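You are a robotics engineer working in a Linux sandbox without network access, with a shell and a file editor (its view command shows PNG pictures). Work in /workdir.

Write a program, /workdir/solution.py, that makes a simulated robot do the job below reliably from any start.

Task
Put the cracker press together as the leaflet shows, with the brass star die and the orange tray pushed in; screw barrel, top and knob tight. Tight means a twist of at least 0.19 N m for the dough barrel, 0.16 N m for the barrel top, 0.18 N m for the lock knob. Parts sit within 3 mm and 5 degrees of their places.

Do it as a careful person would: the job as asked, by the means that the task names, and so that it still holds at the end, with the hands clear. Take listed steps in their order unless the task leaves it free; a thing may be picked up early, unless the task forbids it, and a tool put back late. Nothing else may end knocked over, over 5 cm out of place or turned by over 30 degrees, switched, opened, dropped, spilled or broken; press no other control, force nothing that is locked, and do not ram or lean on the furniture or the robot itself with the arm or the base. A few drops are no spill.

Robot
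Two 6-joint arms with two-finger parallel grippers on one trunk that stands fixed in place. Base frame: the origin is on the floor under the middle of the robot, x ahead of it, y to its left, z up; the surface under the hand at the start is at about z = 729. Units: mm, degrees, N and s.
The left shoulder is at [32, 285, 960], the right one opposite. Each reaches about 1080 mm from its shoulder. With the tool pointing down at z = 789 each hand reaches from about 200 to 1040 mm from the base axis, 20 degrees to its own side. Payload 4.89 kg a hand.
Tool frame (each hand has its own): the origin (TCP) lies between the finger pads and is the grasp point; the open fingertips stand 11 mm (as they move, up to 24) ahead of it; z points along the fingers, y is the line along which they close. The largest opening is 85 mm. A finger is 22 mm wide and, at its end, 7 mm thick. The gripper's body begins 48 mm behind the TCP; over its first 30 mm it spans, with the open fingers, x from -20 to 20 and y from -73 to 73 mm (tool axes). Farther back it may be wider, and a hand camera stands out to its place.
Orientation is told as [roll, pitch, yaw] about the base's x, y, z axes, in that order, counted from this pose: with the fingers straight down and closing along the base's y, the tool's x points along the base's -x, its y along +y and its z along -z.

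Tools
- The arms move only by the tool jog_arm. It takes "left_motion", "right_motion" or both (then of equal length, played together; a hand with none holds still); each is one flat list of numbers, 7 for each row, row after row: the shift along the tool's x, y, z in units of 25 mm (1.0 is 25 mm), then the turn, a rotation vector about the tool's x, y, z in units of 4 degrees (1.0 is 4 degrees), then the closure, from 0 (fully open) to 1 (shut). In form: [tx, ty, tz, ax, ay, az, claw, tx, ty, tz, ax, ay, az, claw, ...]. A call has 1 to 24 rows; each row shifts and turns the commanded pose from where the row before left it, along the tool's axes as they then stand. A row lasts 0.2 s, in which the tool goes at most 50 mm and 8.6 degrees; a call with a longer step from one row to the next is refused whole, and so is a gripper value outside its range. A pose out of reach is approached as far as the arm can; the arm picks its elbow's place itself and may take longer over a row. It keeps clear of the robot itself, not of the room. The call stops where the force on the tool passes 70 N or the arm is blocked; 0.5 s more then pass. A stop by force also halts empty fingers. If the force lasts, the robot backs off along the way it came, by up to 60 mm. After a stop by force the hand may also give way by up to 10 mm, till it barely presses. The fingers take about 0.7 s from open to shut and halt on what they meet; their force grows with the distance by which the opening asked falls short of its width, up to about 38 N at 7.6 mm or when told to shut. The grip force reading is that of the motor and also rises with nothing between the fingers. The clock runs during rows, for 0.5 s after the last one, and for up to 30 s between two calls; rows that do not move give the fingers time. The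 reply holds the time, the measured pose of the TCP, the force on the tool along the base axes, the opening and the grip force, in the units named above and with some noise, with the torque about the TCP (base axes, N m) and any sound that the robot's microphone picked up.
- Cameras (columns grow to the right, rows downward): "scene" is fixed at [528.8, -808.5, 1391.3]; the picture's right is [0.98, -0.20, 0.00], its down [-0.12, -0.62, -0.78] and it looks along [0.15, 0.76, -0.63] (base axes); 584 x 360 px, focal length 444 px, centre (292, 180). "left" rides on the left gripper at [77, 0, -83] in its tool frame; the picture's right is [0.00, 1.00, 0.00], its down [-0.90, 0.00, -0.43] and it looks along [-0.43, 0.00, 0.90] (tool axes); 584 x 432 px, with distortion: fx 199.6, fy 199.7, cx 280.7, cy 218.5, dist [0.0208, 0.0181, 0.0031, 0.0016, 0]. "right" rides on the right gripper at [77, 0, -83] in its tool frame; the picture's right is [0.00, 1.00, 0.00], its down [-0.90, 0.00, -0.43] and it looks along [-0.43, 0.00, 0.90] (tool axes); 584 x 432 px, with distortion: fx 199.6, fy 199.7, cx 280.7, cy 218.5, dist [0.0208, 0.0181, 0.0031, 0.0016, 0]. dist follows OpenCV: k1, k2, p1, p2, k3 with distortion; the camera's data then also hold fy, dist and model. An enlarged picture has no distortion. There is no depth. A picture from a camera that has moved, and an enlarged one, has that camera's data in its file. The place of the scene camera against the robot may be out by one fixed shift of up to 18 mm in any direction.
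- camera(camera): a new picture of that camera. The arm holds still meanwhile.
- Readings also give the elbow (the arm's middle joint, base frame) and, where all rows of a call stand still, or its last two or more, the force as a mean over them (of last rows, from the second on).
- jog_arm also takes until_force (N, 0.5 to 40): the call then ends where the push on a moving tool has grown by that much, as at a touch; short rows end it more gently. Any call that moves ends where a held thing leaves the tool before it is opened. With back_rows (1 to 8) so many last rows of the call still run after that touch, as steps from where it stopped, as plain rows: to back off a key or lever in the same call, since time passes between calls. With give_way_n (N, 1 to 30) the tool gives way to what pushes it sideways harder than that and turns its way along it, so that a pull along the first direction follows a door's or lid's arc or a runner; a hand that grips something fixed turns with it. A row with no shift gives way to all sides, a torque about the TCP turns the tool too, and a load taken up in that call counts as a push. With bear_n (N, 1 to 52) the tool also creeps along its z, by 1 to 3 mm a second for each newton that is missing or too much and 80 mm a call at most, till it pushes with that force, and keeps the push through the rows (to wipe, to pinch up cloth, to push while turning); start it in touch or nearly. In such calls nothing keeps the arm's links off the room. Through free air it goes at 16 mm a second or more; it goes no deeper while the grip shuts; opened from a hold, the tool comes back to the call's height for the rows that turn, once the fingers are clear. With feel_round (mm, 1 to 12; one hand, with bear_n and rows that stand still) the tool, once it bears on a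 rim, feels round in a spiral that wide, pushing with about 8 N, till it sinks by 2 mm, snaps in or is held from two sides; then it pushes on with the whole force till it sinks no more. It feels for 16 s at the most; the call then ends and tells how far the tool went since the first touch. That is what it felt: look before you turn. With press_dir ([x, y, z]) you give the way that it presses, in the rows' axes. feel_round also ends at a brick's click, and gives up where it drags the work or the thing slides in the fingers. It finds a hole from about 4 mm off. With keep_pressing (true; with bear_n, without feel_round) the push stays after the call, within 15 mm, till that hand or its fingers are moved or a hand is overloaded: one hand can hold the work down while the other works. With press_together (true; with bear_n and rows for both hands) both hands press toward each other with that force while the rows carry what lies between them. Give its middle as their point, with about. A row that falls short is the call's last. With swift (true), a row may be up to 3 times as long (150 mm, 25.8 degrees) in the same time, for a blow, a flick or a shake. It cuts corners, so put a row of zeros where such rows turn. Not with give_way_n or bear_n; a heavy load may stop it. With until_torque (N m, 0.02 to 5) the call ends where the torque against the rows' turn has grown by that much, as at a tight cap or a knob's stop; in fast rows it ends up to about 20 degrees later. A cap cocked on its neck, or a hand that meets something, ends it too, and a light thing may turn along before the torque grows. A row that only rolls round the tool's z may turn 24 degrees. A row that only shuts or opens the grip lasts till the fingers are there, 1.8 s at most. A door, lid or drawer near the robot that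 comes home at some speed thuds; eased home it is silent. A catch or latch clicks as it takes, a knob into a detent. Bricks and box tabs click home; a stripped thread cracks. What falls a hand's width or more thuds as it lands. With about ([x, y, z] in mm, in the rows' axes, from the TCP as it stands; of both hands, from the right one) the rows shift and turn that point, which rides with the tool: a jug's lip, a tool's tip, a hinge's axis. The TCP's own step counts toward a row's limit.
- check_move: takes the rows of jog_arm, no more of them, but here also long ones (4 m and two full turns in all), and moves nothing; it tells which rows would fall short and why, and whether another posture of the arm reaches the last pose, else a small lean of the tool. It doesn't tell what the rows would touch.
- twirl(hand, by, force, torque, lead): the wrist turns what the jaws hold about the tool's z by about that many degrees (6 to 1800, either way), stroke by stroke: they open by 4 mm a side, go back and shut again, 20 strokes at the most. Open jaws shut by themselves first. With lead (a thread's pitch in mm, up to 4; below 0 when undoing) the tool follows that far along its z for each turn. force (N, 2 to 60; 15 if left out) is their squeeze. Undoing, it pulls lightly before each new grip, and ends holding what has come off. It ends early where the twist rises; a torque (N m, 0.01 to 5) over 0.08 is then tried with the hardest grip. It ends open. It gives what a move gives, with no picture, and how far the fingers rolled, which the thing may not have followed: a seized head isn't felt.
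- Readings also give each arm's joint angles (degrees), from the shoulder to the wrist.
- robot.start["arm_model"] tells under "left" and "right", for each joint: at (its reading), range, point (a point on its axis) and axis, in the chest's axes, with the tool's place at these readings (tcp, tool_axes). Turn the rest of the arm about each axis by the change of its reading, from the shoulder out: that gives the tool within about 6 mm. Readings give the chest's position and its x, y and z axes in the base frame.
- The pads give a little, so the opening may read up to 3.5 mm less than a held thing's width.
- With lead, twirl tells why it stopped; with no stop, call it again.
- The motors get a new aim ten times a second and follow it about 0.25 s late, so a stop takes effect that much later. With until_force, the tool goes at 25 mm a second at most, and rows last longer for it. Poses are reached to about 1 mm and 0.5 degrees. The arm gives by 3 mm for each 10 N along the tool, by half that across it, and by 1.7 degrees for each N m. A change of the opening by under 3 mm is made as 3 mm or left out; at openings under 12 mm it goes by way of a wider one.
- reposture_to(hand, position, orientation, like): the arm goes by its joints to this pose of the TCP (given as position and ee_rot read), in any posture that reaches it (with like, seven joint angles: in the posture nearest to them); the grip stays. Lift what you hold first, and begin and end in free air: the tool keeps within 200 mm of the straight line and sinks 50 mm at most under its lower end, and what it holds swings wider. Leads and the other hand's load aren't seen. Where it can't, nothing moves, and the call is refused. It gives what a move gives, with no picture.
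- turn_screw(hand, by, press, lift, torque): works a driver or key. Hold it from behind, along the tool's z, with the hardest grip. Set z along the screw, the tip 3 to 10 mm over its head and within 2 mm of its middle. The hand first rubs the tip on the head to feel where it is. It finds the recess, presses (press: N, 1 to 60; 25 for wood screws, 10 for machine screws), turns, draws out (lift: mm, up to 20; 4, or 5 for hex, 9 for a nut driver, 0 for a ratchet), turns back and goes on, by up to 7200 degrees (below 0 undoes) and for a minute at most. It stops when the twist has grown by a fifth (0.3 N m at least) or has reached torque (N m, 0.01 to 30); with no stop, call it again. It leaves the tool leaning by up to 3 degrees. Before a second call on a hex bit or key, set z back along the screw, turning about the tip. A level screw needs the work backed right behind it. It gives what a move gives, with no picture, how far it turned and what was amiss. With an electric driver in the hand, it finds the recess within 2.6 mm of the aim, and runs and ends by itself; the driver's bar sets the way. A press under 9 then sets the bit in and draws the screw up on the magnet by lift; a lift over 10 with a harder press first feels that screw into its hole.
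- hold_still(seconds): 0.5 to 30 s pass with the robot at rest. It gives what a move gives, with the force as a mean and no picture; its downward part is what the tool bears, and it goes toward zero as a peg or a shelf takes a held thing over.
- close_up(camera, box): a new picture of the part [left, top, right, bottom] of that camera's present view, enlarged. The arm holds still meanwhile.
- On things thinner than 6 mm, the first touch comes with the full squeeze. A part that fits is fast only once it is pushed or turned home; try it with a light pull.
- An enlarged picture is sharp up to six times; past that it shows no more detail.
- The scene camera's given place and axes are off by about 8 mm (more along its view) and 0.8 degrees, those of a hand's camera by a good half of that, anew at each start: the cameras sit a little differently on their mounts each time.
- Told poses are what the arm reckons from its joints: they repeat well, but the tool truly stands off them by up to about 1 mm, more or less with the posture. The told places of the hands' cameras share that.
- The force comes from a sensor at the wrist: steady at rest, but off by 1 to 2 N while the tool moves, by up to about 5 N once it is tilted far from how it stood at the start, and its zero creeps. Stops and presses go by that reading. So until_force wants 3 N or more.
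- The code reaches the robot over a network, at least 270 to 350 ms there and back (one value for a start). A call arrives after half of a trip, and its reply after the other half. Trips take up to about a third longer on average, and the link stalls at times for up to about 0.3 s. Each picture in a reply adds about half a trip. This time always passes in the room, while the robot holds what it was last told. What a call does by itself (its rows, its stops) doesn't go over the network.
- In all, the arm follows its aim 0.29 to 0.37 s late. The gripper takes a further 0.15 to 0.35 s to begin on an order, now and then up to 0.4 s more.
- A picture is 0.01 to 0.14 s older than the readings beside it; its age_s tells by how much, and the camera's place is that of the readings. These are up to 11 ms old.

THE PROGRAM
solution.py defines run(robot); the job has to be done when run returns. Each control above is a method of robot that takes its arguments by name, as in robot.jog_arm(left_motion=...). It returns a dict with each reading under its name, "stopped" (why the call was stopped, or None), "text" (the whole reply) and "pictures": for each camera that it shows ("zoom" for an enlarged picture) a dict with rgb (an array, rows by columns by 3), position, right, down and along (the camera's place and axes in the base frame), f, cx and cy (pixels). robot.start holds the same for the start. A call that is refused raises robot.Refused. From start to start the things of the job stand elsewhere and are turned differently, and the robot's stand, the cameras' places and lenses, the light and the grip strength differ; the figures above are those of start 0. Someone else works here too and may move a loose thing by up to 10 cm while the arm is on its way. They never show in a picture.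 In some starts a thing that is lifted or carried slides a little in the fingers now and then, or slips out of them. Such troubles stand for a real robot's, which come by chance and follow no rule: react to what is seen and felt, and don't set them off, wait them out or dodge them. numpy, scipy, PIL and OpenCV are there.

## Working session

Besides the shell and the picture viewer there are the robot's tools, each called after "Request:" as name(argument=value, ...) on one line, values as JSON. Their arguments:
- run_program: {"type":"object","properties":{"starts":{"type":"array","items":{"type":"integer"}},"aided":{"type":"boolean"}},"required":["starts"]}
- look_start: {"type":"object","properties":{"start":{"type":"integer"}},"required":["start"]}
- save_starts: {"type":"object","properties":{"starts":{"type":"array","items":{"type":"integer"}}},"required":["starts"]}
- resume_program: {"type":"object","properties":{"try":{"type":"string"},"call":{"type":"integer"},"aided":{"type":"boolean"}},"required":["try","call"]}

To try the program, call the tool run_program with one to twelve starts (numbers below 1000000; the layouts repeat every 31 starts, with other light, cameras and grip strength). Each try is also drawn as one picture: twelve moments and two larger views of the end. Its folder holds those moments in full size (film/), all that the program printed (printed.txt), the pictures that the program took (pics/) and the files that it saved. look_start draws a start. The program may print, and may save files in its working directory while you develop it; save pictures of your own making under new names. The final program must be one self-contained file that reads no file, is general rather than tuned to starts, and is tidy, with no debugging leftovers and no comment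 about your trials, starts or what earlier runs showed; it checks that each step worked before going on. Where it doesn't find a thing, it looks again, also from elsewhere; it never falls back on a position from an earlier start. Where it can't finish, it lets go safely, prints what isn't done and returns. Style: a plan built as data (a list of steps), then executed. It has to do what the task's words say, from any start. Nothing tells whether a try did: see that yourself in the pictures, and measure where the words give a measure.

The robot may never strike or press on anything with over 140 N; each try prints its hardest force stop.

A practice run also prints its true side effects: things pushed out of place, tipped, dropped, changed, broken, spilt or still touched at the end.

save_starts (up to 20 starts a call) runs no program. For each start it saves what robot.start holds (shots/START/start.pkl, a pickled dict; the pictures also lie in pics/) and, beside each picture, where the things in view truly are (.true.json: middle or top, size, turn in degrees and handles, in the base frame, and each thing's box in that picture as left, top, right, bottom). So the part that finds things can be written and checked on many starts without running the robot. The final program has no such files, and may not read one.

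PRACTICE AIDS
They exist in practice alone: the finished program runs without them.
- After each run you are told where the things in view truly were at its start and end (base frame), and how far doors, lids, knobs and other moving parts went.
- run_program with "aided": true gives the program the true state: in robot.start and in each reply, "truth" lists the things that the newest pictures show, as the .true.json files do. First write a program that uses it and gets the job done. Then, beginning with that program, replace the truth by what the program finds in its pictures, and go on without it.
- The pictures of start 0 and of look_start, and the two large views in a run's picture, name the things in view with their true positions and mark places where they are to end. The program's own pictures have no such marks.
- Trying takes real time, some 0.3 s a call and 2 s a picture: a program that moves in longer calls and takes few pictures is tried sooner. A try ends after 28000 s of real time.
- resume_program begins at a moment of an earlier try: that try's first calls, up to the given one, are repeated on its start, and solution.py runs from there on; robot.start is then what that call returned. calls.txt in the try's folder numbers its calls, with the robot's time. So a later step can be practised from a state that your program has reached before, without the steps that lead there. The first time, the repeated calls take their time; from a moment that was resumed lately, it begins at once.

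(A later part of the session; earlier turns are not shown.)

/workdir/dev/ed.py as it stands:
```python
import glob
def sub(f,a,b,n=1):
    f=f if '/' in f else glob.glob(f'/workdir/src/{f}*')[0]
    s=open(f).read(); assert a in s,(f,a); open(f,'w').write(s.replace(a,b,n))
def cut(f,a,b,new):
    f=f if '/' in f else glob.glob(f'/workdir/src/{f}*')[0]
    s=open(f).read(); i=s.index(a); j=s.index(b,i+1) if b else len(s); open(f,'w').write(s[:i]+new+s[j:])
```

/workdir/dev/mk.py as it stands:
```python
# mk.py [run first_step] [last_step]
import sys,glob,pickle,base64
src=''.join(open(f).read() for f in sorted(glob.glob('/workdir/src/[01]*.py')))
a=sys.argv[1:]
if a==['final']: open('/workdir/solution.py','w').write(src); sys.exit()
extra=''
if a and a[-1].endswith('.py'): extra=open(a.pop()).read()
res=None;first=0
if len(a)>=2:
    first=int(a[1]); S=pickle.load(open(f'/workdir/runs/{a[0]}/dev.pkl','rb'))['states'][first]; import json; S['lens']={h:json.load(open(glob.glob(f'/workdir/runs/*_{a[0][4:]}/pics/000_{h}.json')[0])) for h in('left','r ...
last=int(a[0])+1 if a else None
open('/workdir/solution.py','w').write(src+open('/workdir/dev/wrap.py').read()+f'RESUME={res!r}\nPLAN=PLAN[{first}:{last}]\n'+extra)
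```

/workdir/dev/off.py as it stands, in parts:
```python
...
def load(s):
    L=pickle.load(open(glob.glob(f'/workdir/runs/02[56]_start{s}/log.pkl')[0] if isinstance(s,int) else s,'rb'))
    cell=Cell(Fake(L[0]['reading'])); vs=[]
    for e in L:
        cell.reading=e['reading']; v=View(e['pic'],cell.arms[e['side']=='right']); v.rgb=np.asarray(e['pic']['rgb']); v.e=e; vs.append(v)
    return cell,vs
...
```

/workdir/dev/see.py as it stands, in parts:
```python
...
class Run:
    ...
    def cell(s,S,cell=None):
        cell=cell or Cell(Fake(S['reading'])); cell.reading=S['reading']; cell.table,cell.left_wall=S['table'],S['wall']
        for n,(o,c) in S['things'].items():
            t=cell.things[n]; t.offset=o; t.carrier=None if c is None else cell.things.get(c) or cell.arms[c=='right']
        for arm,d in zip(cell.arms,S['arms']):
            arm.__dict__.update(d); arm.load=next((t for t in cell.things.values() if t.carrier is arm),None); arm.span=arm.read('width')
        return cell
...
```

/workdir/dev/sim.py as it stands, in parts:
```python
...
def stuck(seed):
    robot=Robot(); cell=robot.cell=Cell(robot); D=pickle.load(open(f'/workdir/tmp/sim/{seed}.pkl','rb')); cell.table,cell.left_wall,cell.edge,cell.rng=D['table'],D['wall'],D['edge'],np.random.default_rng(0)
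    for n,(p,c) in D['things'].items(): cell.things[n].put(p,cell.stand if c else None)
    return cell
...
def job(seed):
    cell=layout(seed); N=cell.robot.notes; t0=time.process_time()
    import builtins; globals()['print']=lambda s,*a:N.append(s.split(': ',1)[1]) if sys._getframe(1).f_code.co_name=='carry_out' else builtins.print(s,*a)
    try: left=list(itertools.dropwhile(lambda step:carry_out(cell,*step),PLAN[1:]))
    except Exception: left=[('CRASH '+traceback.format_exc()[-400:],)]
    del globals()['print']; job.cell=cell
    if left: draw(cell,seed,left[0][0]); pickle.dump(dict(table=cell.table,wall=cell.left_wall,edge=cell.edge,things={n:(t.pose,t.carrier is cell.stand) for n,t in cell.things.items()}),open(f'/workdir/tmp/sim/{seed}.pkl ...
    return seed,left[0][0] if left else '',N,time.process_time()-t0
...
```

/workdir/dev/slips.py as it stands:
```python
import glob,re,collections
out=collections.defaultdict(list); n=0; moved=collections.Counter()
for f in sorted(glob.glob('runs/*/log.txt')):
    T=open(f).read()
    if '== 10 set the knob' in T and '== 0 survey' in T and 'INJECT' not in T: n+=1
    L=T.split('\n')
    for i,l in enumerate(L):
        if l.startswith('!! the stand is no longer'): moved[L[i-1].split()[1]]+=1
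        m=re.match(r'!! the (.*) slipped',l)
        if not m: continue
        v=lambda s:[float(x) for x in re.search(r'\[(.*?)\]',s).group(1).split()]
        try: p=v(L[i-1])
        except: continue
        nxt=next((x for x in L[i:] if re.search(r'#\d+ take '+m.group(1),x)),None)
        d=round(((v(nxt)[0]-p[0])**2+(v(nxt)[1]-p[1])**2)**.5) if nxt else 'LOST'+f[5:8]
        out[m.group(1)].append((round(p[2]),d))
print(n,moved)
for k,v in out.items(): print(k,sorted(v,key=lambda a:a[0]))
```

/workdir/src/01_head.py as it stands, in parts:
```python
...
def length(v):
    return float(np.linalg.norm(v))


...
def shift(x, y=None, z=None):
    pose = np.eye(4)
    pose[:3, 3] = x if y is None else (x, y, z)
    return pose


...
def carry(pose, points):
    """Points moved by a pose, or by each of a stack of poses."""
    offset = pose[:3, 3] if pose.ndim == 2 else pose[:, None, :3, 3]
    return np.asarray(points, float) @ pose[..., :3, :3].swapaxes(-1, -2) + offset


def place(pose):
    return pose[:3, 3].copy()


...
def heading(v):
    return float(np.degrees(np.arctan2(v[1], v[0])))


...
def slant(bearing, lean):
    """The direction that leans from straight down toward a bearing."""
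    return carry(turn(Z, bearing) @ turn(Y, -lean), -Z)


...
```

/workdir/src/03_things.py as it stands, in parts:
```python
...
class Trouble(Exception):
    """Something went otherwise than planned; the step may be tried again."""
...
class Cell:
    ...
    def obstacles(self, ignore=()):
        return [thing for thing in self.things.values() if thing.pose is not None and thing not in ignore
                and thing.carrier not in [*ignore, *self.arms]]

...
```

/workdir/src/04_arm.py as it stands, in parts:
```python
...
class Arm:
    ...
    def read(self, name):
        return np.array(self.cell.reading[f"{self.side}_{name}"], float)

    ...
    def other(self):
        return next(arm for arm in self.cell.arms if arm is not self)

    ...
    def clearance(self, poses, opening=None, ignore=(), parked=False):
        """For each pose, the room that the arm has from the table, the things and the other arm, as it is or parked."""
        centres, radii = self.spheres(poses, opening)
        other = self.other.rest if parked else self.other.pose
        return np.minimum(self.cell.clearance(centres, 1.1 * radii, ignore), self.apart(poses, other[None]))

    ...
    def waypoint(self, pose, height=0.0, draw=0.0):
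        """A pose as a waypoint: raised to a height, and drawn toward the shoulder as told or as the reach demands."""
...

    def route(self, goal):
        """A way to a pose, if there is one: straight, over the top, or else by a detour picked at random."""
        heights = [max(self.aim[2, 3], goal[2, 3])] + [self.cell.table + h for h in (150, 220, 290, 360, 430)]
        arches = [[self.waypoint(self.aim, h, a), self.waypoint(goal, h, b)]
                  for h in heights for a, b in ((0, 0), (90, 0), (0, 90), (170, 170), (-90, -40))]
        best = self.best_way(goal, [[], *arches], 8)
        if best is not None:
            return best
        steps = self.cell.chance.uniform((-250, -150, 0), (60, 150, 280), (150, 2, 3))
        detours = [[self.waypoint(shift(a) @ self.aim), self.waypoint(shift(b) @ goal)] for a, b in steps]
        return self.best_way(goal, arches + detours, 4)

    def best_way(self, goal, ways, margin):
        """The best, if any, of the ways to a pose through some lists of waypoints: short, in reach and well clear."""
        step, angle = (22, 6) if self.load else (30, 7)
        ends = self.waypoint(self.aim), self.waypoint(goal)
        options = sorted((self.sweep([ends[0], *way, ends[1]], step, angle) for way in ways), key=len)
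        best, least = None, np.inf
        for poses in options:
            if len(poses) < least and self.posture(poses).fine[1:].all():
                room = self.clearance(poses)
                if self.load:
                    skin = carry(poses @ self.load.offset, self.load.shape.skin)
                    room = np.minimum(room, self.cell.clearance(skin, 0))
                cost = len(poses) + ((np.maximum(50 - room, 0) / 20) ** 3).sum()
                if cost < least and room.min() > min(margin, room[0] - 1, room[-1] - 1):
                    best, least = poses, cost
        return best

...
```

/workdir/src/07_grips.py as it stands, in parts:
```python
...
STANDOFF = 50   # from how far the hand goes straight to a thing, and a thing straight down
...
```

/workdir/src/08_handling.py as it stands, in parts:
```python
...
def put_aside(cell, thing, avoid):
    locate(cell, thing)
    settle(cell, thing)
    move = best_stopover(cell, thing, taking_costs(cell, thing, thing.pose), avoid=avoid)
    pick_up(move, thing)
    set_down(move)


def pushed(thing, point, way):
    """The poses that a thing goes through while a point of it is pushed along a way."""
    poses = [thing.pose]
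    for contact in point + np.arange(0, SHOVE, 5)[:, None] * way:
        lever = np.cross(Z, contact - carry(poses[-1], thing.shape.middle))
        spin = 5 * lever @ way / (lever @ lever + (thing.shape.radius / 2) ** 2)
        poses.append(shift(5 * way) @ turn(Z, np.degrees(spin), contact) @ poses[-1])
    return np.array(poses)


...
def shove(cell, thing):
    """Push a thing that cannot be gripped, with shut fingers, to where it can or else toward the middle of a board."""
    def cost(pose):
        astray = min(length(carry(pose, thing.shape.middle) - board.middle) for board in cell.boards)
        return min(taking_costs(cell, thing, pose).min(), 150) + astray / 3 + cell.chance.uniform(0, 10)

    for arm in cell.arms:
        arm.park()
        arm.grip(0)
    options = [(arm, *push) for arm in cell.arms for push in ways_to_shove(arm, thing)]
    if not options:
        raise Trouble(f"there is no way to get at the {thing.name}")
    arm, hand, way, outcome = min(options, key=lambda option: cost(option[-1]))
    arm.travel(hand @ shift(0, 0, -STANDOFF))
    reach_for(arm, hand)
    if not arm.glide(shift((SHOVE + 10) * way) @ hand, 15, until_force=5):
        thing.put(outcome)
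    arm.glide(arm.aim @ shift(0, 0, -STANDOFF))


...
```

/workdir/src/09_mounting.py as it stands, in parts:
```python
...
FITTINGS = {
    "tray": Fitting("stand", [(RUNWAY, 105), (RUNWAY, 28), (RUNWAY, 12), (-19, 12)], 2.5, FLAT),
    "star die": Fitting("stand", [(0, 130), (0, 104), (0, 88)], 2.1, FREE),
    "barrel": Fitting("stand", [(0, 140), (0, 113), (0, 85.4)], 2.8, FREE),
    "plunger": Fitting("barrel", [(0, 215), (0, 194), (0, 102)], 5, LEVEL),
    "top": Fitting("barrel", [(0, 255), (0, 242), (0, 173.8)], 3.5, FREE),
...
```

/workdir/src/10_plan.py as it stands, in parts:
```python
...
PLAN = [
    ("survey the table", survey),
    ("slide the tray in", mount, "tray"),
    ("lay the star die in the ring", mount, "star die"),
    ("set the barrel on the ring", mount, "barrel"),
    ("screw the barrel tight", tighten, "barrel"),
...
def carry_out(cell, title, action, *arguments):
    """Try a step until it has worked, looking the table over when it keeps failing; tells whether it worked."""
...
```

```bash
cd /workdir && cp -r src tmp/src_before_low && cat > /tmp/e.py <<'EOF'
exec(open('/workdir/dev/ed.py').read())
sub('04','''    def route(self, goal):
        """A way to a pose, if there is one: straight, over the top, or else by a detour picked at random."""
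''','''    def low_ways(self, goal):
        """Ways that keep a load near the table, where a fall does least harm, until it is beside its goal."""
        rise = carry(goal @ self.load.offset, self.load.shape.skin)[:, 2].min() - self.cell.table - STANDOFF
        bearing = heading(place(self.aim) - place(goal))
        sides = [far * slant(bearing + aside, 90) for far in (110, 150, 190) for aside in (0, -40, 40)]
        return [[self.waypoint(shift(side - low * rise * Z) @ goal), self.waypoint(shift(steep * side) @ goal)]
                for side in sides for low, steep in ((1, 1), (1, 0.6), (0.7, 0.8))]

    def route(self, goal):
        """A way to a pose, if there is one: straight, low, over the top, or else by a detour picked at random."""
''')
sub('04','best = self.best_way(goal, [[], *arches], 8)','best = self.best_way(goal, [[], *arches, *(self.low_ways(goal) if self.load else ())], 8)')
sub('04','''                room = self.clearance(poses)
                if self.load:
                    skin = carry(poses @ self.load.offset, self.load.shape.skin)
                    room = np.minimum(room, self.cell.clearance(skin, 0))
                cost = len(poses) + ((np.maximum(50 - room, 0) / 20) ** 3).sum()
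''','''                cost, room = len(poses), self.clearance(poses)
                if self.load:
                    skin = carry(poses @ self.load.offset, self.load.shape.skin)
                    cost += (skin[..., 2].min(1) - self.cell.table).sum() / 25
                    room = np.minimum(room, self.cell.clearance(skin, 0))
                cost += ((np.maximum(50 - room, 0) / 20) ** 3).sum()
''')
EOF
python /tmp/e.py && cat dev/off.py | head -20 && cat > dev/carry.py <<'EOF'
# mean height and least room of carried parts in the stand-in
import os; os.environ['PM']=os.environ['PS']='0'
__name__='x'; exec(open('/workdir/dev/sim.py').read())
R=collections.defaultdict(list); _r=Arm.route
def rt(arm,goal):
    t=time.process_time(); w=_r(arm,goal)
    if arm.load and w is not None and sys._getframe(3).f_code.co_name=='insert':
        sk=carry(w@arm.load.offset,arm.load.shape.skin); h=sk[...,2].min(1)-arm.cell.table
        room=np.minimum(arm.clearance(w),arm.cell.clearance(sk,0))
        R[arm.load.name].append((len(w),h.mean(),(h>100).sum(),room[2:-5].min(),time.process_time()-t))
    return w
Arm.route=rt
for s in range(int(sys.argv[1]),int(sys.argv[2])): job(s)
for k,v in R.items(): print(k,'rows, mean h, rows high, room, cpu',np.mean(v,0).round(1),'least room',np.sort(np.array(v)[:,3])[:3].round())
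EOF
time python dev/carry.py 300 312
```

```text
import pickle,glob,time,sys,os
os.environ.setdefault('OMP_NUM_THREADS','1'); os.environ.setdefault('OPENBLAS_NUM_THREADS','1')
for f in sorted(glob.glob('/workdir/src/[01]*.py')): exec(compile(open(f).read(),f,'exec'))
np.set_printoptions(precision=2,suppress=True,linewidth=200)
TN={'stand':'press stand','tray':'catch tray','top':'barrel top','handle':'plunger handle','knob':'lock knob','barrel':'dough barrel','left board':'press parts board','right board':'press parts board','leaflet':'press leaflet'}
class Fake:
    def __init__(s,r): s.start=dict(r,pictures={})
def load(s):
    L=pickle.load(open(glob.glob(f'/workdir/runs/02[56]_start{s}/log.pkl')[0] if isinstance(s,int) else s,'rb'))
    cell=Cell(Fake(L[0]['reading'])); vs=[]
    for e in L:
        cell.reading=e['reading']; v=View(e['pic'],cell.arms[e['side']=='right']); v.rgb=np.asarray(e['pic']['rgb']); v.e=e; vs.append(v)
    return cell,vs
def truth(vs,name,near):
    c=[t for v in vs for t in v.e['truth'] if t['name']==TN.get(name,name) and 'centre' in t]
    return min(c,key=lambda t:length(t['centre']-near)) if c else None
def overlay(v,items,gain=1.3):
    im=np.clip(v.rgb*gain,0,255).astype(np.uint8)
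    for thing,pose in items:
        for t in trace(thing,pose,[v]):
tray rows, mean h, rows high, room, cpu [26.5 83.   9.9 30.3  0.3] least room [20. 21. 21.]
star die rows, mean h, rows high, room, cpu [24.2 87.2  8.1 27.9  0.4] least room [15. 19. 24.]
barrel rows, mean h, rows high, room, cpu [47.  68.3  8.6 31.   0.5] least room [19. 26. 27.]
plunger rows, mean h, rows high, room, cpu [ 33.  110.9  11.8  29.4   0.3] least room [15. 16. 23.]
top rows, mean h, rows high, room, cpu [ 27.2 145.8  14.3  34.3   0.3] least room [25. 26. 29.]
handle rows, mean h, rows high, room, cpu [ 40.2 123.1  15.2  26.4   0.4] least room [22. 25. 25.]
knob rows, mean h, rows high, room, cpu [ 34.7 134.2  14.8  31.    0.4] least room [14. 18. 18.]
real	4m21.948s
user	4m6.960s
sys	0m1.140s
```

```bash
cd /workdir && sed -i "s/        R\[arm.load.name\].append/        if V: print(arm.load.name,'h',h[::2].astype(int),'room',room[::2].astype(int))\n        R[arm.load.name].append/" dev/carry.py && V=1 python dev/carry.py 300 302 | head -14; python dev/mk.py
```

```text
tray h [ 59  69  81  92 104 104 104 104 104 104 104 104 104 104 104 105] room [33 35 43 60 60 60 60 60 60 60 60 60 57 53 53 53]
star die h [ 51  51  50  50  49  49  49  49  48  48  48  48  48  48  48  49  49  49  49  79 114 129 129 129] room [46 46 46 46 46 46 46 46 46 46 47 47 47 48 47 46 45 43 42 44 41 45 38 38]
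barrel h [ 58  58  59  59  59  59  59  59  58  57  56  54  53  51  50  48  46  44  43  41  40  39  39  39  39  40  41  43  45  48  67 104 139 139 139 140] room [50 50 51 51 51 51 51 51 50 49 48 46 45 43 42 40 38 36 35 33 32 31 31 31 31 32 33 35 37 40 59 47 56 38 38 39]
plunger h [ 57  56  55  54  53  53  52  51  50  50  67 109 151 193 214 214 215] room [49 48 47 46 46 45 45 48 44 31 39 47 42 33 33 33 33]
top h [ 57  55  52  50  89 131 173 215 254 254 254 255] room [45 32 35 42 55 60 60 60 60 26 24 29]
handle h [ 50  49  47  46  46  45  45  45  46  47  47  48  49  89 131 173 215 254 254 254 255] room [49 49 43 36 33 30 30 30 30 30 29 33 41 45 47 56 60 60 35 22 22]
knob h [ 57  57  56  55  55  54  54  53  53  52  52  52  51  51  51  51  50  50  50  50  49  49  49  49  49  49  49  67 109 151 193 235 254 254 254] room [49 49 48 44 45 42 45 45 45 45 45 44 44 44 45 45 46 47 48 49 49 49 49 49 42 36 34 42 41 43 51 60 49 24 21]
tray h [ 51  55  60  65  70  76  81  86  92  98 103 105] room [30 19 20 21 31 46 58 60 60 60 55 53]
star die h [ 59  67  78  88  98 109 119 127 130] room [49 59 60 60 51 33 28 36 39]
barrel h [ 58  58  58  56  53  50  47  43  41  39  38  37  38  41  44  49  82 121 139 139 140] room [50 50 50 48 44 41 38 35 33 31 30 29 30 33 36 41 32 34 39 39 39]
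plunger h [ 57  56  56  55  55  55  55  55  56  56  57  57  58  58  58  57  56  55  55  54  53  52  51  50  49  49  49  49  49  72 113 154 195 214 214 214] room [49 48 48 47 47 47 47 47 48 48 49 50 51 53 56 57 56 55 55 54 49 45 45 46 49 49 49 49 49 55 53 60 59 43 33 33]
top h [ 57  56  55  53  52  51  50  50  49  49  48  48  48  48  49  49  49  88 130 172 214 254 254 254 255] room [49 48 47 45 44 43 42 42 41 41 40 40 40 40 41 41 41 52 60 60 60 60 26 24 29]
handle h [ 64  99 131 153 175 198 220 243 253] room [56 60 60 60 60 42 28 13 20]
knob h [ 57  57  56  55  54  53  53  52  51  51  50  50  68 110 152 194 235 254 254 254] room [49 49 48 47 46 45 45 44 43 43 42 42 50 55 60 60 59 50 24 22]
```

Request:
run_program(starts=[230,231,232,233,234,235], aided=true)

```text
start 230: the program ran to its end; ended at 1839 s after 695 calls; force stops 0; side effects: none; picture: runs/056_start230/film.png
truly, at the start (base frame, mm): press stand middle [821.0, 63.0, 767.0], turned -80.0 degrees; catch tray middle [838.0, 389.0, 738.0], turned 61.0 degrees; star die middle [760.0, 189.0, 735.0], turned -131.0 degrees; plunger middle [1044.0, 418.0, 732.0], turned 90.0 degrees; plunger handle middle [763.0, -144.0, 737.0], turned 87.0 degrees; dough barrel middle [950.0, -173.0, 752.0], turned 18.0 degrees; barrel top middle [875.0, -102.0, 740.0], turned -56.0 degrees; lock knob middle [848.0, -200.0, 737.0], turned 52.0 degrees; press parts board middle [822.0, -187.0, 725.0], turned -79.0 degrees; ribbon die middle [739.0, 327.0, 735.0], turned -53.0 degrees
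truly, at the end (base frame, mm): press stand middle [806.0, 73.0, 767.0], turned -78.0 degrees; catch tray middle [807.0, 72.0, 742.0], turned -78.0 degrees; star die middle [826.0, 77.0, 815.0], turned -138.0 degrees; plunger middle [825.0, 77.0, 887.0], turned -169.0 degrees; plunger handle middle [825.0, 77.0, 934.0], turned -79.0 degrees; dough barrel middle [826.0, 77.0, 852.0], turned -172.0 degrees; barrel top middle [826.0, 77.0, 901.0], turned -146.0 degrees; lock knob middle [825.0, 77.0, 950.0], turned -89.0 degrees
truly, parts that move: brown mailer left inner wall turns from 90 (shut) to 0 (open) degrees: 0 at the start, 0 to 0 on the way, 0 at the end; brown mailer left front ear turns from 90 (shut) to 0 (open) degrees: -0 at the start, -0 to -0 on the way, -0 at the end; brown mailer left wall top turns from 90 (shut) to 0 (open) degrees: 0 at the start, 0 to 0 on the way, 0 at the end; brown mailer left outer wall turns from 90 (shut) to 0 (open) degrees: 0 at the start, 0 to 0 on the way, 0 at the end; brown mailer left back ear turns from 90 (shut) to 0 (open) degrees: 0 at the start, 0 to 0 on the way, 0 at the end; brown mailer left lid wing turns from 90 (shut) to 0 (open) degrees: 0 at the start, 0 to 0 on the way, 0 at the end; brown mailer back wall turns from 90 (shut) to 0 (open) degrees: -0 at the start, -0 to -0 on the way, -0 at the end
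set the top on the barrel: the top is no longer where it was
The press is assembled.

start 231: the program ran to its end; ended at 1988 s after 750 calls; force stops 0; side effects: none; picture: runs/056_start231/film.png
truly, at the start (base frame, mm): press stand middle [749.0, -15.0, 769.0], turned 165.0 degrees; catch tray middle [912.0, 297.0, 740.0], turned -103.0 degrees; star die middle [750.0, 109.0, 737.0], turned 4.0 degrees; plunger middle [809.0, 168.0, 796.0], turned -87.0 degrees; plunger handle middle [623.0, -249.0, 739.0], turned -110.0 degrees; dough barrel middle [847.0, -308.0, 752.0], turned 99.0 degrees; barrel top middle [758.0, -322.0, 742.0], turned 132.0 degrees; lock knob middle [604.0, -156.0, 739.0], turned -140.0 degrees; brown mailer left inner wall middle [659.0, -537.0, 724.0], turned to 0.0 degrees (shut 90.0, open 0.0); brown mailer left wall top middle [656.0, -566.0, 724.0], turned to 0.0 degrees (shut 90.0, open 0.0); brown mailer left front ear middle [566.0, -590.0, 724.0], turned to -0.0 degrees (shut 90.0, open 0.0); brown mailer left outer wall middle [652.0, -596.0, 724.0], turned to 0.0 degrees (shut 90.0, open 0.0); press parts board middle [720.0, -222.0, 727.0], turned -92.0 degrees; brown mailer left back ear middle [738.0, -608.0, 724.0], turned to 0.0 degrees (shut 90.0, open 0.0); brown mailer front wall middle [552.0, -711.0, 724.0], turned to 0.0 degrees (shut 90.0, open 0.0); brown mailer middle [639.0, -720.0, 724.0], turned -96.0 degrees
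truly, at the end (base frame, mm): press stand middle [665.0, -17.0, 769.0], turned 179.0 degrees; catch tray middle [664.0, -18.0, 744.0], turned 179.0 degrees; star die middle [664.0, -37.0, 817.0], turned -1.0 degrees; plunger middle [664.0, -37.0, 889.0], turned 177.0 degrees; plunger handle middle [664.0, -38.0, 936.0], turned -2.0 degrees; dough barrel middle [665.0, -37.0, 854.0], turned 93.0 degrees; barrel top middle [665.0, -37.0, 903.0], turned 115.0 degrees; lock knob middle [664.0, -37.0, 952.0], turned 180.0 degrees
truly, parts that move: brown mailer left inner wall turns from 90 (shut) to 0 (open) degrees: 0 at the start, 0 to 0 on the way, 0 at the end; brown mailer left wall top turns from 90 (shut) to 0 (open) degrees: 0 at the start, 0 to 0 on the way, 0 at the end; brown mailer left front ear turns from 90 (shut) to 0 (open) degrees: -0 at the start, -0 to -0 on the way, -0 at the end; brown mailer left outer wall turns from 90 (shut) to 0 (open) degrees: 0 at the start, 0 to 0 on the way, 0 at the end; brown mailer left back ear turns from 90 (shut) to 0 (open) degrees: 0 at the start, 0 to 0 on the way, 0 at the end; brown mailer front wall turns from 90 (shut) to 0 (open) degrees: 0 at the start, 0 to 0 on the way, 0 at the end; brown mailer left lid wing turns from 90 (shut) to 0 (open) degrees: 0 at the start, 0 to 0 on the way, 0 at the end; brown mailer lid turns from 90 (shut) to 0 (open) degrees: -0 at the start, -0 to -0 on the way, -0 at the end
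slide the tray in: the tray slipped out of the fingers
slide the tray in: the tray has slid in the fingers
put the plunger in the barrel: the plunger slipped out of the fingers
The press is assembled.

start 232: the program ran to its end; ended at 1749 s after 658 calls; force stops 0; side effects: none; picture: runs/056_start232/film.png
truly, at the start (base frame, mm): press stand middle [795.0, -98.0, 769.0], turned -96.0 degrees; catch tray middle [919.0, 135.0, 740.0], turned 94.0 degrees; star die middle [757.0, 20.0, 737.0], turned -177.0 degrees; plunger middle [904.0, 17.0, 796.0], turned -111.0 degrees; plunger handle middle [648.0, -339.0, 739.0], turned 14.0 degrees; dough barrel middle [835.0, -350.0, 757.0], turned 165.0 degrees; barrel top middle [890.0, -239.0, 741.0], turned 34.0 degrees; lock knob middle [722.0, -240.0, 739.0], turned -127.0 degrees; ribbon die middle [707.0, 157.0, 737.0], turned -69.0 degrees; press parts board middle [794.0, 106.0, 727.0], turned -94.0 degrees; brown mailer left inner wall middle [705.0, -635.0, 724.0], turned to 0.0 degrees (shut 90.0, open 0.0); brown mailer left front ear middle [614.0, -692.0, 724.0], turned to -0.0 degrees (shut 90.0, open 0.0); brown mailer left wall top middle [703.0, -665.0, 724.0], turned to 0.0 degrees (shut 90.0, open 0.0); press parts board middle [751.0, -305.0, 727.0], turned -100.0 degrees; brown mailer left outer wall middle [701.0, -694.0, 724.0], turned to 0.0 degrees (shut 90.0, open 0.0)
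truly, at the end (base frame, mm): press stand middle [795.0, -99.0, 769.0], turned -96.0 degrees; catch tray middle [795.0, -99.0, 744.0], turned 83.0 degrees; star die middle [815.0, -101.0, 817.0], turned 23.0 degrees; plunger middle [815.0, -101.0, 889.0], turned 172.0 degrees; plunger handle middle [814.0, -101.0, 936.0], turned -98.0 degrees; dough barrel middle [814.0, -101.0, 854.0], turned -148.0 degrees; barrel top middle [814.0, -101.0, 903.0], turned 74.0 degrees; lock knob middle [815.0, -101.0, 952.0], turned -100.0 degrees
truly, parts that move: brown mailer left inner wall turns from 90 (shut) to 0 (open) degrees: 0 at the start, 0 to 0 on the way, 0 at the end; brown mailer left front ear turns from 90 (shut) to 0 (open) degrees: -0 at the start, -0 to -0 on the way, -0 at the end; brown mailer left wall top turns from 90 (shut) to 0 (open) degrees: 0 at the start, 0 to 0 on the way, 0 at the end; brown mailer left outer wall turns from 90 (shut) to 0 (open) degrees: 0 at the start, 0 to 0 on the way, 0 at the end; brown mailer left back ear turns from 90 (shut) to 0 (open) degrees: 0 at the start, 0 to 0 on the way, 0 at the end; brown mailer left lid wing turns from 90 (shut) to 0 (open) degrees: 0 at the start, 0 to 0 on the way, 0 at the end
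set the top on the barrel: the top slipped out of the fingers
The press is assembled.

start 233: the program ran to its end; ended at 1772 s after 654 calls; force stops 0; side effects: none; picture: runs/056_start233/film.png
truly, at the start (base frame, mm): press stand middle [688.0, -40.0, 771.0], turned -170.0 degrees; catch tray middle [836.0, 292.0, 741.0], turned 32.0 degrees; star die middle [695.0, 153.0, 740.0], turned -126.0 degrees; plunger middle [781.0, 144.0, 799.0], turned 170.0 degrees; plunger handle middle [823.0, -339.0, 741.0], turned -1.0 degrees; dough barrel middle [665.0, -229.0, 759.0], turned 157.0 degrees; barrel top middle [677.0, -356.0, 744.0], turned 137.0 degrees; lock knob middle [589.0, -257.0, 742.0], turned -177.0 degrees; press parts board middle [726.0, -284.0, 729.0], turned -98.0 degrees; brown mailer left inner wall middle [674.0, -569.0, 727.0], turned to 0.0 degrees (shut 90.0, open 0.0); ribbon die middle [676.0, 259.0, 740.0], turned -80.0 degrees; brown mailer left wall top middle [674.0, -598.0, 727.0], turned to 0.0 degrees (shut 90.0, open 0.0); press parts board middle [751.0, 193.0, 729.0], turned -105.0 degrees; brown mailer left outer wall middle [673.0, -628.0, 727.0], turned to 0.0 degrees (shut 90.0, open 0.0); brown mailer left back ear middle [760.0, -632.0, 727.0], turned to 0.0 degrees (shut 90.0, open 0.0); brown mailer left front ear middle [586.0, -630.0, 727.0], turned to -0.0 degrees (shut 90.0, open 0.0)
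truly, at the end (base frame, mm): press stand middle [685.0, -60.0, 771.0], turned -170.0 degrees; catch tray middle [686.0, -61.0, 746.0], turned -169.0 degrees; star die middle [689.0, -80.0, 820.0], turned -50.0 degrees; plunger middle [689.0, -79.0, 892.0], turned -171.0 degrees; plunger handle middle [689.0, -79.0, 938.0], turned -171.0 degrees; dough barrel middle [689.0, -79.0, 856.0], turned 170.0 degrees; barrel top middle [689.0, -79.0, 905.0], turned -152.0 degrees; lock knob middle [689.0, -79.0, 955.0], turned -162.0 degrees; ribbon die middle [676.0, 260.0, 740.0], turned -80.0 degrees
truly, parts that move: brown mailer left inner wall turns from 90 (shut) to 0 (open) degrees: 0 at the start, 0 to 0 on the way, 0 at the end; brown mailer left wall top turns from 90 (shut) to 0 (open) degrees: 0 at the start, 0 to 0 on the way, 0 at the end; brown mailer left outer wall turns from 90 (shut) to 0 (open) degrees: 0 at the start, 0 to 0 on the way, 0 at the end; brown mailer left back ear turns from 90 (shut) to 0 (open) degrees: 0 at the start, 0 to 0 on the way, 0 at the end; brown mailer left front ear turns from 90 (shut) to 0 (open) degrees: -0 at the start, -0 to -0 on the way, -0 at the end; brown mailer left lid wing turns from 90 (shut) to 0 (open) degrees: 0 at the start, 0 to 0 on the way, 0 at the end; brown mailer lid turns from 90 (shut) to 0 (open) degrees: -0 at the start, -0 to -0 on the way, -0 at the end
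The press is assembled.

start 234: the program ran to its end; ended at 1668 s after 635 calls; force stops 0; side effects: none; picture: runs/056_start234/film.png
truly, at the start (base frame, mm): press stand middle [663.0, 63.0, 784.0], turned -16.0 degrees; catch tray middle [735.0, 378.0, 754.0], turned 3.0 degrees; star die middle [859.0, 234.0, 749.0], turned -174.0 degrees; plunger middle [834.0, 331.0, 811.0], turned 91.0 degrees; plunger handle middle [595.0, -189.0, 754.0], turned -168.0 degrees; dough barrel middle [782.0, -159.0, 771.0], turned 3.0 degrees; barrel top middle [866.0, -215.0, 754.0], turned 29.0 degrees; lock knob middle [658.0, -90.0, 754.0], turned -77.0 degrees; press parts board middle [718.0, -179.0, 742.0], turned -95.0 degrees; brown mailer left inner wall middle [676.0, -471.0, 739.0], turned to 0.0 degrees (shut 90.0, open 0.0); ribbon die middle [615.0, 319.0, 752.0], turned -64.0 degrees; press parts board middle [705.0, 275.0, 742.0], turned -89.0 degrees; brown mailer left wall top middle [677.0, -501.0, 739.0], turned to 0.0 degrees (shut 90.0, open 0.0); brown mailer left outer wall middle [677.0, -531.0, 739.0], turned to 0.0 degrees (shut 90.0, open 0.0); brown mailer left front ear middle [590.0, -535.0, 739.0], turned to -0.0 degrees (shut 90.0, open 0.0); brown mailer left back ear middle [764.0, -532.0, 739.0], turned to 0.0 degrees (shut 90.0, open 0.0)
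truly, at the end (base frame, mm): press stand middle [645.0, 63.0, 784.0], turned -29.0 degrees; catch tray middle [645.0, 64.0, 759.0], turned -29.0 degrees; star die middle [656.0, 80.0, 832.0], turned 90.0 degrees; plunger middle [655.0, 80.0, 904.0], turned 59.0 degrees; plunger handle middle [655.0, 80.0, 951.0], turned 149.0 degrees; dough barrel middle [655.0, 81.0, 869.0], turned -164.0 degrees; barrel top middle [655.0, 81.0, 918.0], turned 62.0 degrees; lock knob middle [655.0, 80.0, 967.0], turned 102.0 degrees; ribbon die middle [615.0, 319.0, 752.0], turned -64.0 degrees; brown mailer left front ear middle [590.0, -535.0, 739.0], turned to -0.0 degrees (shut 90.0, open 0.0); press parts board middle [705.0, 275.0, 742.0], turned -89.0 degrees; brown mailer left inner wall middle [676.0, -471.0, 739.0], turned to 0.0 degrees (shut 90.0, open 0.0)
truly, parts that move: brown mailer left inner wall turns from 90 (shut) to 0 (open) degrees: 0 at the start, 0 to 0 on the way, 0 at the end; brown mailer left wall top turns from 90 (shut) to 0 (open) degrees: 0 at the start, 0 to 0 on the way, 0 at the end; brown mailer left outer wall turns from 90 (shut) to 0 (open) degrees: 0 at the start, 0 to 0 on the way, 0 at the end; brown mailer left front ear turns from 90 (shut) to 0 (open) degrees: -0 at the start, -0 to -0 on the way, -0 at the end; brown mailer left back ear turns from 90 (shut) to 0 (open) degrees: 0 at the start, 0 to 0 on the way, 0 at the end; brown mailer left lid wing turns from 90 (shut) to 0 (open) degrees: 0 at the start, 0 to 0 on the way, 0 at the end
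The press is assembled.

start 235: the program ran to its end; ended at 2118 s after 768 calls; force stops 0; side effects: none; picture: runs/056_start235/film.png
truly, at the start (base frame, mm): press stand middle [706.0, 8.0, 784.0], turned -115.0 degrees; catch tray middle [829.0, 281.0, 755.0], turned -87.0 degrees; star die middle [701.0, 217.0, 752.0], turned -172.0 degrees; plunger middle [750.0, 137.0, 811.0], turned -60.0 degrees; plunger handle middle [606.0, -173.0, 754.0], turned 129.0 degrees; dough barrel middle [802.0, -195.0, 772.0], turned 7.0 degrees; barrel top middle [737.0, -326.0, 753.0], turned -40.0 degrees; lock knob middle [714.0, -204.0, 754.0], turned 47.0 degrees; press parts board middle [708.0, 227.0, 742.0], turned -92.0 degrees; ribbon die middle [620.0, 276.0, 752.0], turned -67.0 degrees; press parts board middle [723.0, -207.0, 742.0], turned -92.0 degrees; brown mailer left inner wall middle [636.0, -517.0, 739.0], turned to 0.0 degrees (shut 90.0, open 0.0); brown mailer left wall top middle [635.0, -546.0, 739.0], turned to 0.0 degrees (shut 90.0, open 0.0); brown mailer left outer wall middle [633.0, -576.0, 739.0], turned to 0.0 degrees (shut 90.0, open 0.0); brown mailer left front ear middle [547.0, -575.0, 739.0], turned to -0.0 degrees (shut 90.0, open 0.0); brown mailer left back ear middle [720.0, -582.0, 739.0], turned to 0.0 degrees (shut 90.0, open 0.0)
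truly, at the end (base frame, mm): press stand middle [706.0, 7.0, 784.0], turned -115.0 degrees; catch tray middle [706.0, 7.0, 759.0], turned -116.0 degrees; star die middle [725.0, -1.0, 832.0], turned -115.0 degrees; plunger middle [724.0, 0.0, 904.0], turned -117.0 degrees; plunger handle middle [724.0, 0.0, 951.0], turned 64.0 degrees; dough barrel middle [724.0, -1.0, 869.0], turned -164.0 degrees; barrel top middle [724.0, -1.0, 918.0], turned 152.0 degrees; lock knob middle [724.0, 0.0, 967.0], turned 39.0 degrees; ribbon die middle [620.0, 276.0, 752.0], turned -67.0 degrees; brown mailer left front ear middle [547.0, -575.0, 739.0], turned to -0.0 degrees (shut 90.0, open 0.0); brown mailer left inner wall middle [636.0, -517.0, 739.0], turned to 0.0 degrees (shut 90.0, open 0.0); brown mailer left wall top middle [635.0, -546.0, 739.0], turned to 0.0 degrees (shut 90.0, open 0.0)
truly, parts that move: brown mailer left inner wall turns from 90 (shut) to 0 (open) degrees: 0 at the start, 0 to 0 on the way, 0 at the end; brown mailer left wall top turns from 90 (shut) to 0 (open) degrees: 0 at the start, 0 to 0 on the way, 0 at the end; brown mailer left outer wall turns from 90 (shut) to 0 (open) degrees: 0 at the start, 0 to 0 on the way, 0 at the end; brown mailer left front ear turns from 90 (shut) to 0 (open) degrees: -0 at the start, -0 to -0 on the way, -0 at the end; brown mailer left back ear turns from 90 (shut) to 0 (open) degrees: 0 at the start, 0 to 0 on the way, 0 at the end; brown mailer left lid wing turns from 90 (shut) to 0 (open) degrees: 0 at the start, 0 to 0 on the way, 0 at the end; brown mailer back wall turns from 90 (shut) to 0 (open) degrees: -0 at the start, -0 to -0 on the way, -0 at the end
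set the top on the barrel: the top slipped out of the fingers
put the handle on the shank: the handle slipped out of the fingers
put the handle on the shank: the handle slipped out of the fingers
The press is assembled.
```

```bash
cd /workdir && python dev/slips.py | tail -7; ls runs/056_start233/pics | head -30; python - <<'EOF'
import cv2,glob
f=sorted(glob.glob('/workdir/runs/056_start233/pics/*zoom*.png'))
im=cv2.imread(f[17]); print(im.shape); cv2.imwrite('/workdir/tmp/a.png',cv2.resize(im,None,fx=1.6,fy=1.6))
EOF
```

```text
tray [(44, 59), (56, 42), (58, 39), (65, 41), (74, 41), (77, 64), (78, 40), (96, 41), (150, 28), (150, 90), (150, 44), (150, 73), (209, 33), (220, 41), (220, 33)]
barrel [(79, 6), (87, 56), (88, 10), (89, 3), (89, 22), (157, 'LOST030'), (157, 'LOST040'), (167, 313), (193, 18), (194, 16), (199, 72), (220, 30), (220, 'LOST040')]
plunger [(59, 9), (129, 26), (150, 16), (160, 8), (167, 1), (201, 51), (202, 78), (216, 44), (267, 28), (270, 66), (281, 34), (360, 93)]
star die [(57, 4), (61, 0), (73, 3), (74, 16), (74, 10), (78, 2), (81, 1), (84, 1), (88, 7), (91, 111), (151, 'LOST055'), (152, 30), (154, 21), (154, 77), (158, 16), (158, 38), (159, 16), (159, 29), (160, 84)]
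handle [(73, 4), (75, 1), (77, 2), (78, 5), (85, 4), (86, 5), (150, 54), (150, 40), (156, 20), (193, 53), (236, 2), (245, 5), (253, 112), (262, 9), (290, 179), (311, 22)]
top [(58, 0), (77, 21), (79, 19), (93, 70), (161, 64), (210, 31), (213, 9), (215, 19), (256, 'LOST040'), (290, 65), (290, 13)]
knob [(81, 103), (88, 19), (150, 'LOST049'), (150, 88), (180, 207), (183, 179), (184, 27), (205, 45), (246, 'LOST055'), (249, 'LOST054'), (290, 556)]
000_left.json
000_left.png
000_right.json
000_right.png
000_scene.json
000_scene.png
004_zoom.json
004_zoom.png
005_zoom.json
005_zoom.png
007_zoom.json
007_zoom.png
008_zoom.json
008_zoom.png
011_zoom.json
011_zoom.png
012_zoom.json
012_zoom.png
014_zoom.json
014_zoom.png
015_zoom.json
015_zoom.png
019_zoom.json
019_zoom.png
020_zoom.json
020_zoom.png
023_zoom.json
023_zoom.png
024_zoom.json
024_zoom.png
(436, 584, 3)
```

View /workdir/tmp/a.png

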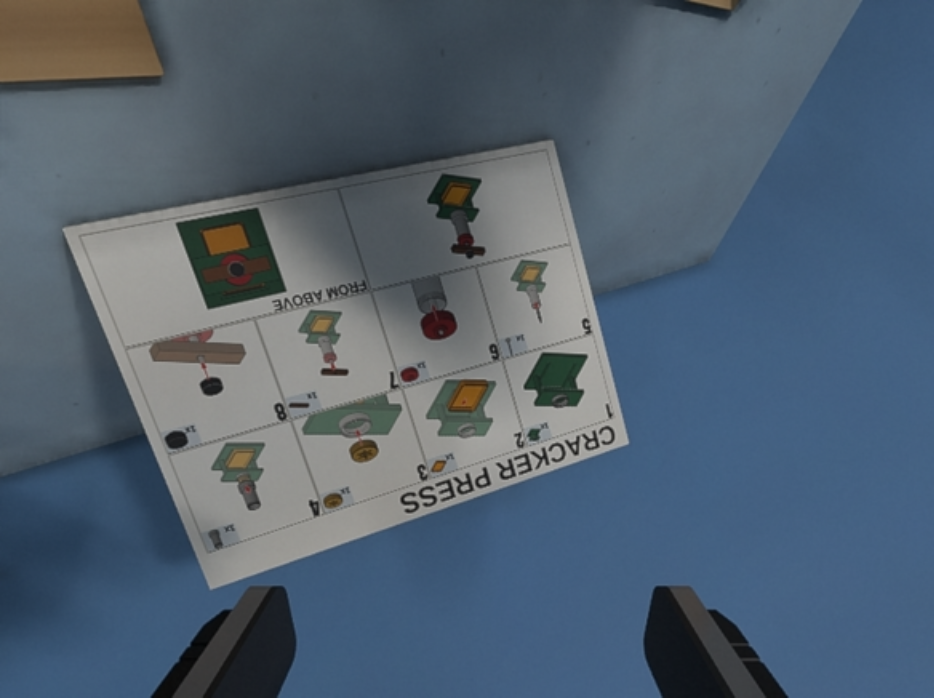

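```bash
cd /workdir && cat > /tmp/e.py <<'EOF'
exec(open('/workdir/dev/ed.py').read())
sub('08','''def pushed(thing, point, way):''','''def make_room(cell, thing):
    """Put aside the loose part of the press that hems a thing in most."""
    gaps = {other: length(other.middle - thing.middle) - 2 * other.shape.radius for other in cell.obstacles([thing])
            if other.name in FITTINGS and not other.carrier}
    if min(gaps.values(), default=np.inf) > 100:
        raise Trouble(f"there is no way to get at the {thing.name}")
    put_aside(cell, min(gaps, key=gaps.get), thing.middle)


def pushed(thing, point, way):''')
sub('08','''    if not options:
        raise Trouble(f"there is no way to get at the {thing.name}")
''','''    if not options:
        return make_room(cell, thing)
''')
EOF
python /tmp/e.py && cat > /tmp/t.py <<'EOF'
import os; os.environ['V']='1'; os.environ['PM']=os.environ['PS']='0'
__name__='x'; exec(open('/workdir/dev/sim.py').read())
cell=stuck(348)
print(carry_out(cell,*PLAN[2]),cell.robot.notes)
EOF
python /tmp/t.py; (timeout 560 python dev/sim.py 400 36)
```

```text
True ["shove ('star die', 0, 971, (17, 'leaflet'))", '.down plunger']
0 of 36 failed; cpu 25.5 58.0
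```

```bash
cd /workdir && grep -l 'stand is no longer' runs/*/log.txt | while read f; do grep -B12 'stand is no longer' $f | grep -q anchor_views && { echo $f; grep -B14 -A22 'stand is no longer' $f | sed 's/  */ /g' | cut -c1-120 | grep -v 'face.travel' | head -32; }; done
```

```text
runs/030_start3/log.txt
 #32 study tray q 0.75 [ 725.4 -218.5 17.7] tilt 0.7 yaw -135.4 err [-0.6 0.5 1. ] true tilt 0 yaw -135.0
 #33 study tray q 0.74 [ 725.5 -218.6 17.6] tilt 0.7 yaw -135.4 err [-0.5 0.4 0.9] true tilt 0 yaw -135.0
80 205s r take.grip 1 [ 752. -305.6 165.1] [31.6 -5.2 3.4] F [-0.1 0.3 -0.4] Tz -0.04 w 85.2 
81 210s r take.travel 24 [ 761.6 -256.1 81.4] [ -0.7 -11.8 134.8] F [ 0.1 -0.3 0.6] Tz -0.02 w 85.2 
 #34 take tray q 0.84 [ 727.3 -219.6 18.8] tilt 0.7 yaw -135.4 err [ 1.3 -0.6 2. ] true tilt 0 yaw -135.0
 #35 take tray q 0.78 [ 726.6 -219.3 19.1] tilt 0.5 yaw -135.3 err [ 0.6 -0.3 2.3] true tilt 0 yaw -135.0
83 214s r reach_for.glide 13 [ 756.3 -249.2 34.3] [ -0.7 -11.8 134.8] F [-0.2 0.3 0.6] Tz 0.01 w 85.2 5 
84 216s r clasp.grip 1 [ 756.3 -249.1 34.7] [ -0.2 -11.6 134.7] F [0. 0.2 1.1] Tz 0.0 w 76.0 34.5 
85 219s r pick_up.glide 12 [ 756. -249.2 83.6] [ -0.2 -11.6 134.7] F [ 0.1 -0.2 0.1] Tz -0.03 w 76.0 
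86 224s r insert.travel 18 [ 804.2 -121.9 129.5] [ 0.1 -11.9 81. ] F [-0.1 0.7 -0.3] Tz -0.02 w 76.0 
 #36 anchor_views stand q 0.24 [826.6 31.2 47.2] tilt 0.0 yaw -8.8 err [-0.4 5.2 1.4] true tilt 0 yaw -5.0
!! the stand is no longer where it was
90 234s l park.travel 19 [429.5 399.5 339.2] [-0.1 0. -0.2] F [ 0.3 -0.8 0.4] Tz -0.01 w 84.8 
91 240s r set_down.travel 24 [ 702.9 -217.9 81.9] [ 0.5 -11.9 -0.1] F [-0.2 0.5 0.8] Tz -0.04 w 76.0 
 #37 measure_load tray q 0.76 [ 746. -218. 65.7] tilt 0.7 yaw 90.0 err [-1. 1. 1.9] true tilt 1 yaw 90.0
93 244s r set_down.glide 11 [ 702. -216.9 43.4] [ 0. -11.6 0. ] F [0.1 0.7 0.4] Tz -0.04 w 76.0 4 
94 247s r set_down.glide 20 [ 702.1 -216.7 34.9] [ -0.1 -11.7 0. ] F [0.1 1.3 0.8] Tz -0.05 w 76.0 3.5 stopped in row 11
95 248s r let_go.grip 1 [ 702.1 -216.7 34.9] [ -0.1 -11.7 0. ] F [-0.2 1.3 0.6] Tz -0.06 w 84.8 
96 250s r let_go.glide 8 [ 692. -216.7 83.8] [ -0.1 -11.7 0. ] F [0. 0.9 0.6] Tz -0.07 w 84.8 
97 254s r park.travel 15 [ 431.1 -399.9 340.1] [0. 0.2 0.1] F [0.4 1.1 1.2] Tz 0.02 w 84.8 
 #38 study stand q 0.83 [826.7 25.8 46.2] tilt 0.0 yaw -5.2 err [-0.3 -0.2 0.5] true tilt 0 yaw -5.0
 #39 study stand q 0.83 [826.7 25.8 46.2] tilt 0.0 yaw -5.2 err [-0.3 -0.2 0.5] true tilt 0 yaw -5.0
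102 269s l park.travel 20 [429.4 399.6 338.9] [-0.1 -0.1 -0.3] F [ 0.2 -0.3 0.4] Tz -0.01 w 84.8 
 #40 study tray q 0.71 [ 745.8 -217.2 17.5] tilt 0.5 yaw 89.7 err [-0.2 0.8 0.7] true tilt 0 yaw 90.0
 #41 study tray q 0.70 [ 745.9 -217.8 17.3] tilt 1.1 yaw 90.2 err [-0.1 0.2 0.5] true tilt 0 yaw 90.0
107 280s r take.grip 1 [ 770.5 -306.8 164.4] [32.1 -4.8 1.5] F [-0.4 0.8 0.3] Tz -0.06 w 84.8 
108 284s r take.travel 13 [ 797.7 -218.7 80.4] [ 0.9 11.6 0.3] F [-0.2 0.5 0.8] Tz 0.0 w 84.8 
 #42 take tray q 0.87 [ 746.3 -217.1 18.7] tilt 1.1 yaw 90.2 err [0.3 0.9 1.9] true tilt 0 yaw 90.0
 #43 take tray q 0.79 [ 746. -217.1 18.8] tilt 0.2 yaw 89.9 err [-0. 0.9 2. ] true tilt 0 yaw 90.0
110 288s r reach_for.glide 13 [ 788. -217.6 33.9] [ 0. 12. 0.1] F [0.2 0.5 1.1] Tz 0.04 w 84.8 5 
runs/053_start10/log.txt
 #72 take barrel q 0.72 [ 948.7 -201.2 34.2] tilt 94.4 yaw -70.1 err [1.7 0.8 0.1] true tilt 94 yaw -162.0
 #73 take barrel q 0.76 [ 947.3 -201.6 34.7] tilt 94.2 yaw -70.2 err [0.3 0.4 0.6] true tilt 94 yaw -162.0
172 482s r reach_for.glide 14 [ 940.1 -204.5 39. ] [ -0.8 -34.2 19.1] F [-0.4 0.1 0.7] Tz 0.0 w 57.3 5 
173 484s r clasp.grip 1 [ 940. -204.5 39.1] [ -0.7 -34.2 19.1] F [0. 0.3 0.8] Tz 0.03 w 43.5 26.4 
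174 487s r pick_up.glide 12 [ 940.3 -204.4 88.2] [ -0.7 -34.1 19.1] F [-0.2 0. -3.5] Tz -0.01 w 43.5 
175 493s r insert.travel 24 [885.7 -99.8 219.5] [ 42.6 -6.4 -44.1] F [ 0. 0. -2.8] Tz 0.0 w 43.5 
176 499s r insert.travel 24 [809.3 49. 219.9] [ 0.2 60. -121.8] F [ 0.9 0.1 -2.7] Tz 0.12 w 43.5 
177 500s r insert.travel 3 [808.5 49.4 198.2] [ 0.2 60. -121.7] F [ 0.9 0.2 -2.3] Tz 0.12 w 43.5 
 #74 anchor_views stand q 0.43 [792.7 48.4 46.1] tilt 0.0 yaw -77.0 err [-1.3 -1.6 0. ] true tilt 0 yaw -77.0
 #75 measure_load barrel q 0.77 [810.9 53.4 191.1] tilt 0.2 yaw 133.1 err [-1.1 -1.6 -0. ] true tilt 0 yaw -123.0
182 512s r insert.glide 9 [810.1 48.5 169.9] [ 0.2 60. -121.7] F [ 0.9 0.4 -2.5] Tz 0.12 w 43.5 6 
 #76 anchor_views stand q 0.34 [793. 48.8 46.4] tilt 0.0 yaw -77.0 err [-1. -1.2 0.3] true tilt 0 yaw -77.0
!! the stand is no longer where it was
185 520s l park.travel 24 [481.4 314.3 335.1] [ -7. -3.2 -10.6] F [-0.2 -0.4 -0.7] Tz 0.02 w 53.1 
186 522s l park.travel 6 [429.4 335.1 350. ] [ 0. -0.1 0.2] F [ 0.8 -0.3 -0.3] Tz 0.02 w 53.1 
187 528s r set_down.travel 19 [ 801.3 -142.7 115.2] [ 0.5 59.8 -119.7] F [ 1.1 0.5 -2.8] Tz 0.13 w 43.5 
 #77 measure_load barrel q 0.79 [ 803.7 -138.6 106.5] tilt 0.1 yaw 134.8 err [-0.3 -1.6 -1.6] true tilt 0 yaw -121.0
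189 532s r set_down.glide 11 [ 800.9 -143.3 76. ] [ 0.5 59.8 -119.7] F [ 1.2 0.4 -2.2] Tz 0.14 w 43.5 4 
190 535s r set_down.glide 20 [ 801.3 -142.9 65.6] [ 0.4 59.9 -119.8] F [ 1.5 -0.2 -1.3] Tz 0.2 w 43.5 3.5 stopped in row
191 537s r let_go.grip 1 [ 801.3 -142.9 65.7] [ 0.4 59.8 -119.7] F [1.3 0. 1.5] Tz 0.17 w 56.3 
192 540s r let_go.glide 8 [ 779.6 -180.5 90.3] [ 0.4 59.8 -119.3] F [1.4 0.7 1.2] Tz 0.14 w 56.3 
193 541s r let_go.grip 1 [ 779.7 -180.4 90.4] [ 0.5 59.8 -119.3] F [1.5 0.3 1.1] Tz 0.17 w 69.1 
194 544s r let_go.glide 8 [ 758.4 -218.7 115.6] [ 0.5 59.8 -119.3] F [0.9 0.4 1.2] Tz 0.11 w 69.1 
195 550s r park.travel 24 [ 542.8 -295.3 269.4] [ 19.1 5.6 -45.9] F [-0.1 0. 0.1] Tz 0.01 w 69.1 
196 554s r park.travel 14 [ 430.3 -335.4 349.8] [-0.1 0. -0.2] F [ 0.3 -0.5 -0.2] Tz 0.01 w 69.1 
 #78 pin_down stand q 0.85 [793. 49.6 46.5] tilt 0.0 yaw -76.9 err [-1. -0.4 0.4] true tilt 0 yaw -77.0
 #79 pin_down stand q 0.85 [793. 49.6 46.5] tilt 0.0 yaw -76.9 err [-1. -0.4 0.4] true tilt 0 yaw -77.0
 #80 pin_down stand q 0.85 [793. 49.6 46.5] tilt 0.0 yaw -76.9 err [-1. -0.4 0.4] true tilt 0 yaw -77.0
201 570s l park.travel 20 [429.6 334.7 349.1] [ 0. -0.2 0.3] F [ 0.4 -0.4 -0.7] Tz -0.01 w 53.1 
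 #81 pin_down barrel q 0.75 [ 804.3 -138.1 58. ] tilt 0.2 yaw 135.5 err [-0.7 -0.1 -0.2] true tilt 0 yaw -121.0
 #82 pin_down barrel q 0.75 [ 804.3 -138.1 58. ] tilt 0.2 yaw 135.7 err [-0.7 -0.1 -0.1] true tilt 0 yaw -121.0
```

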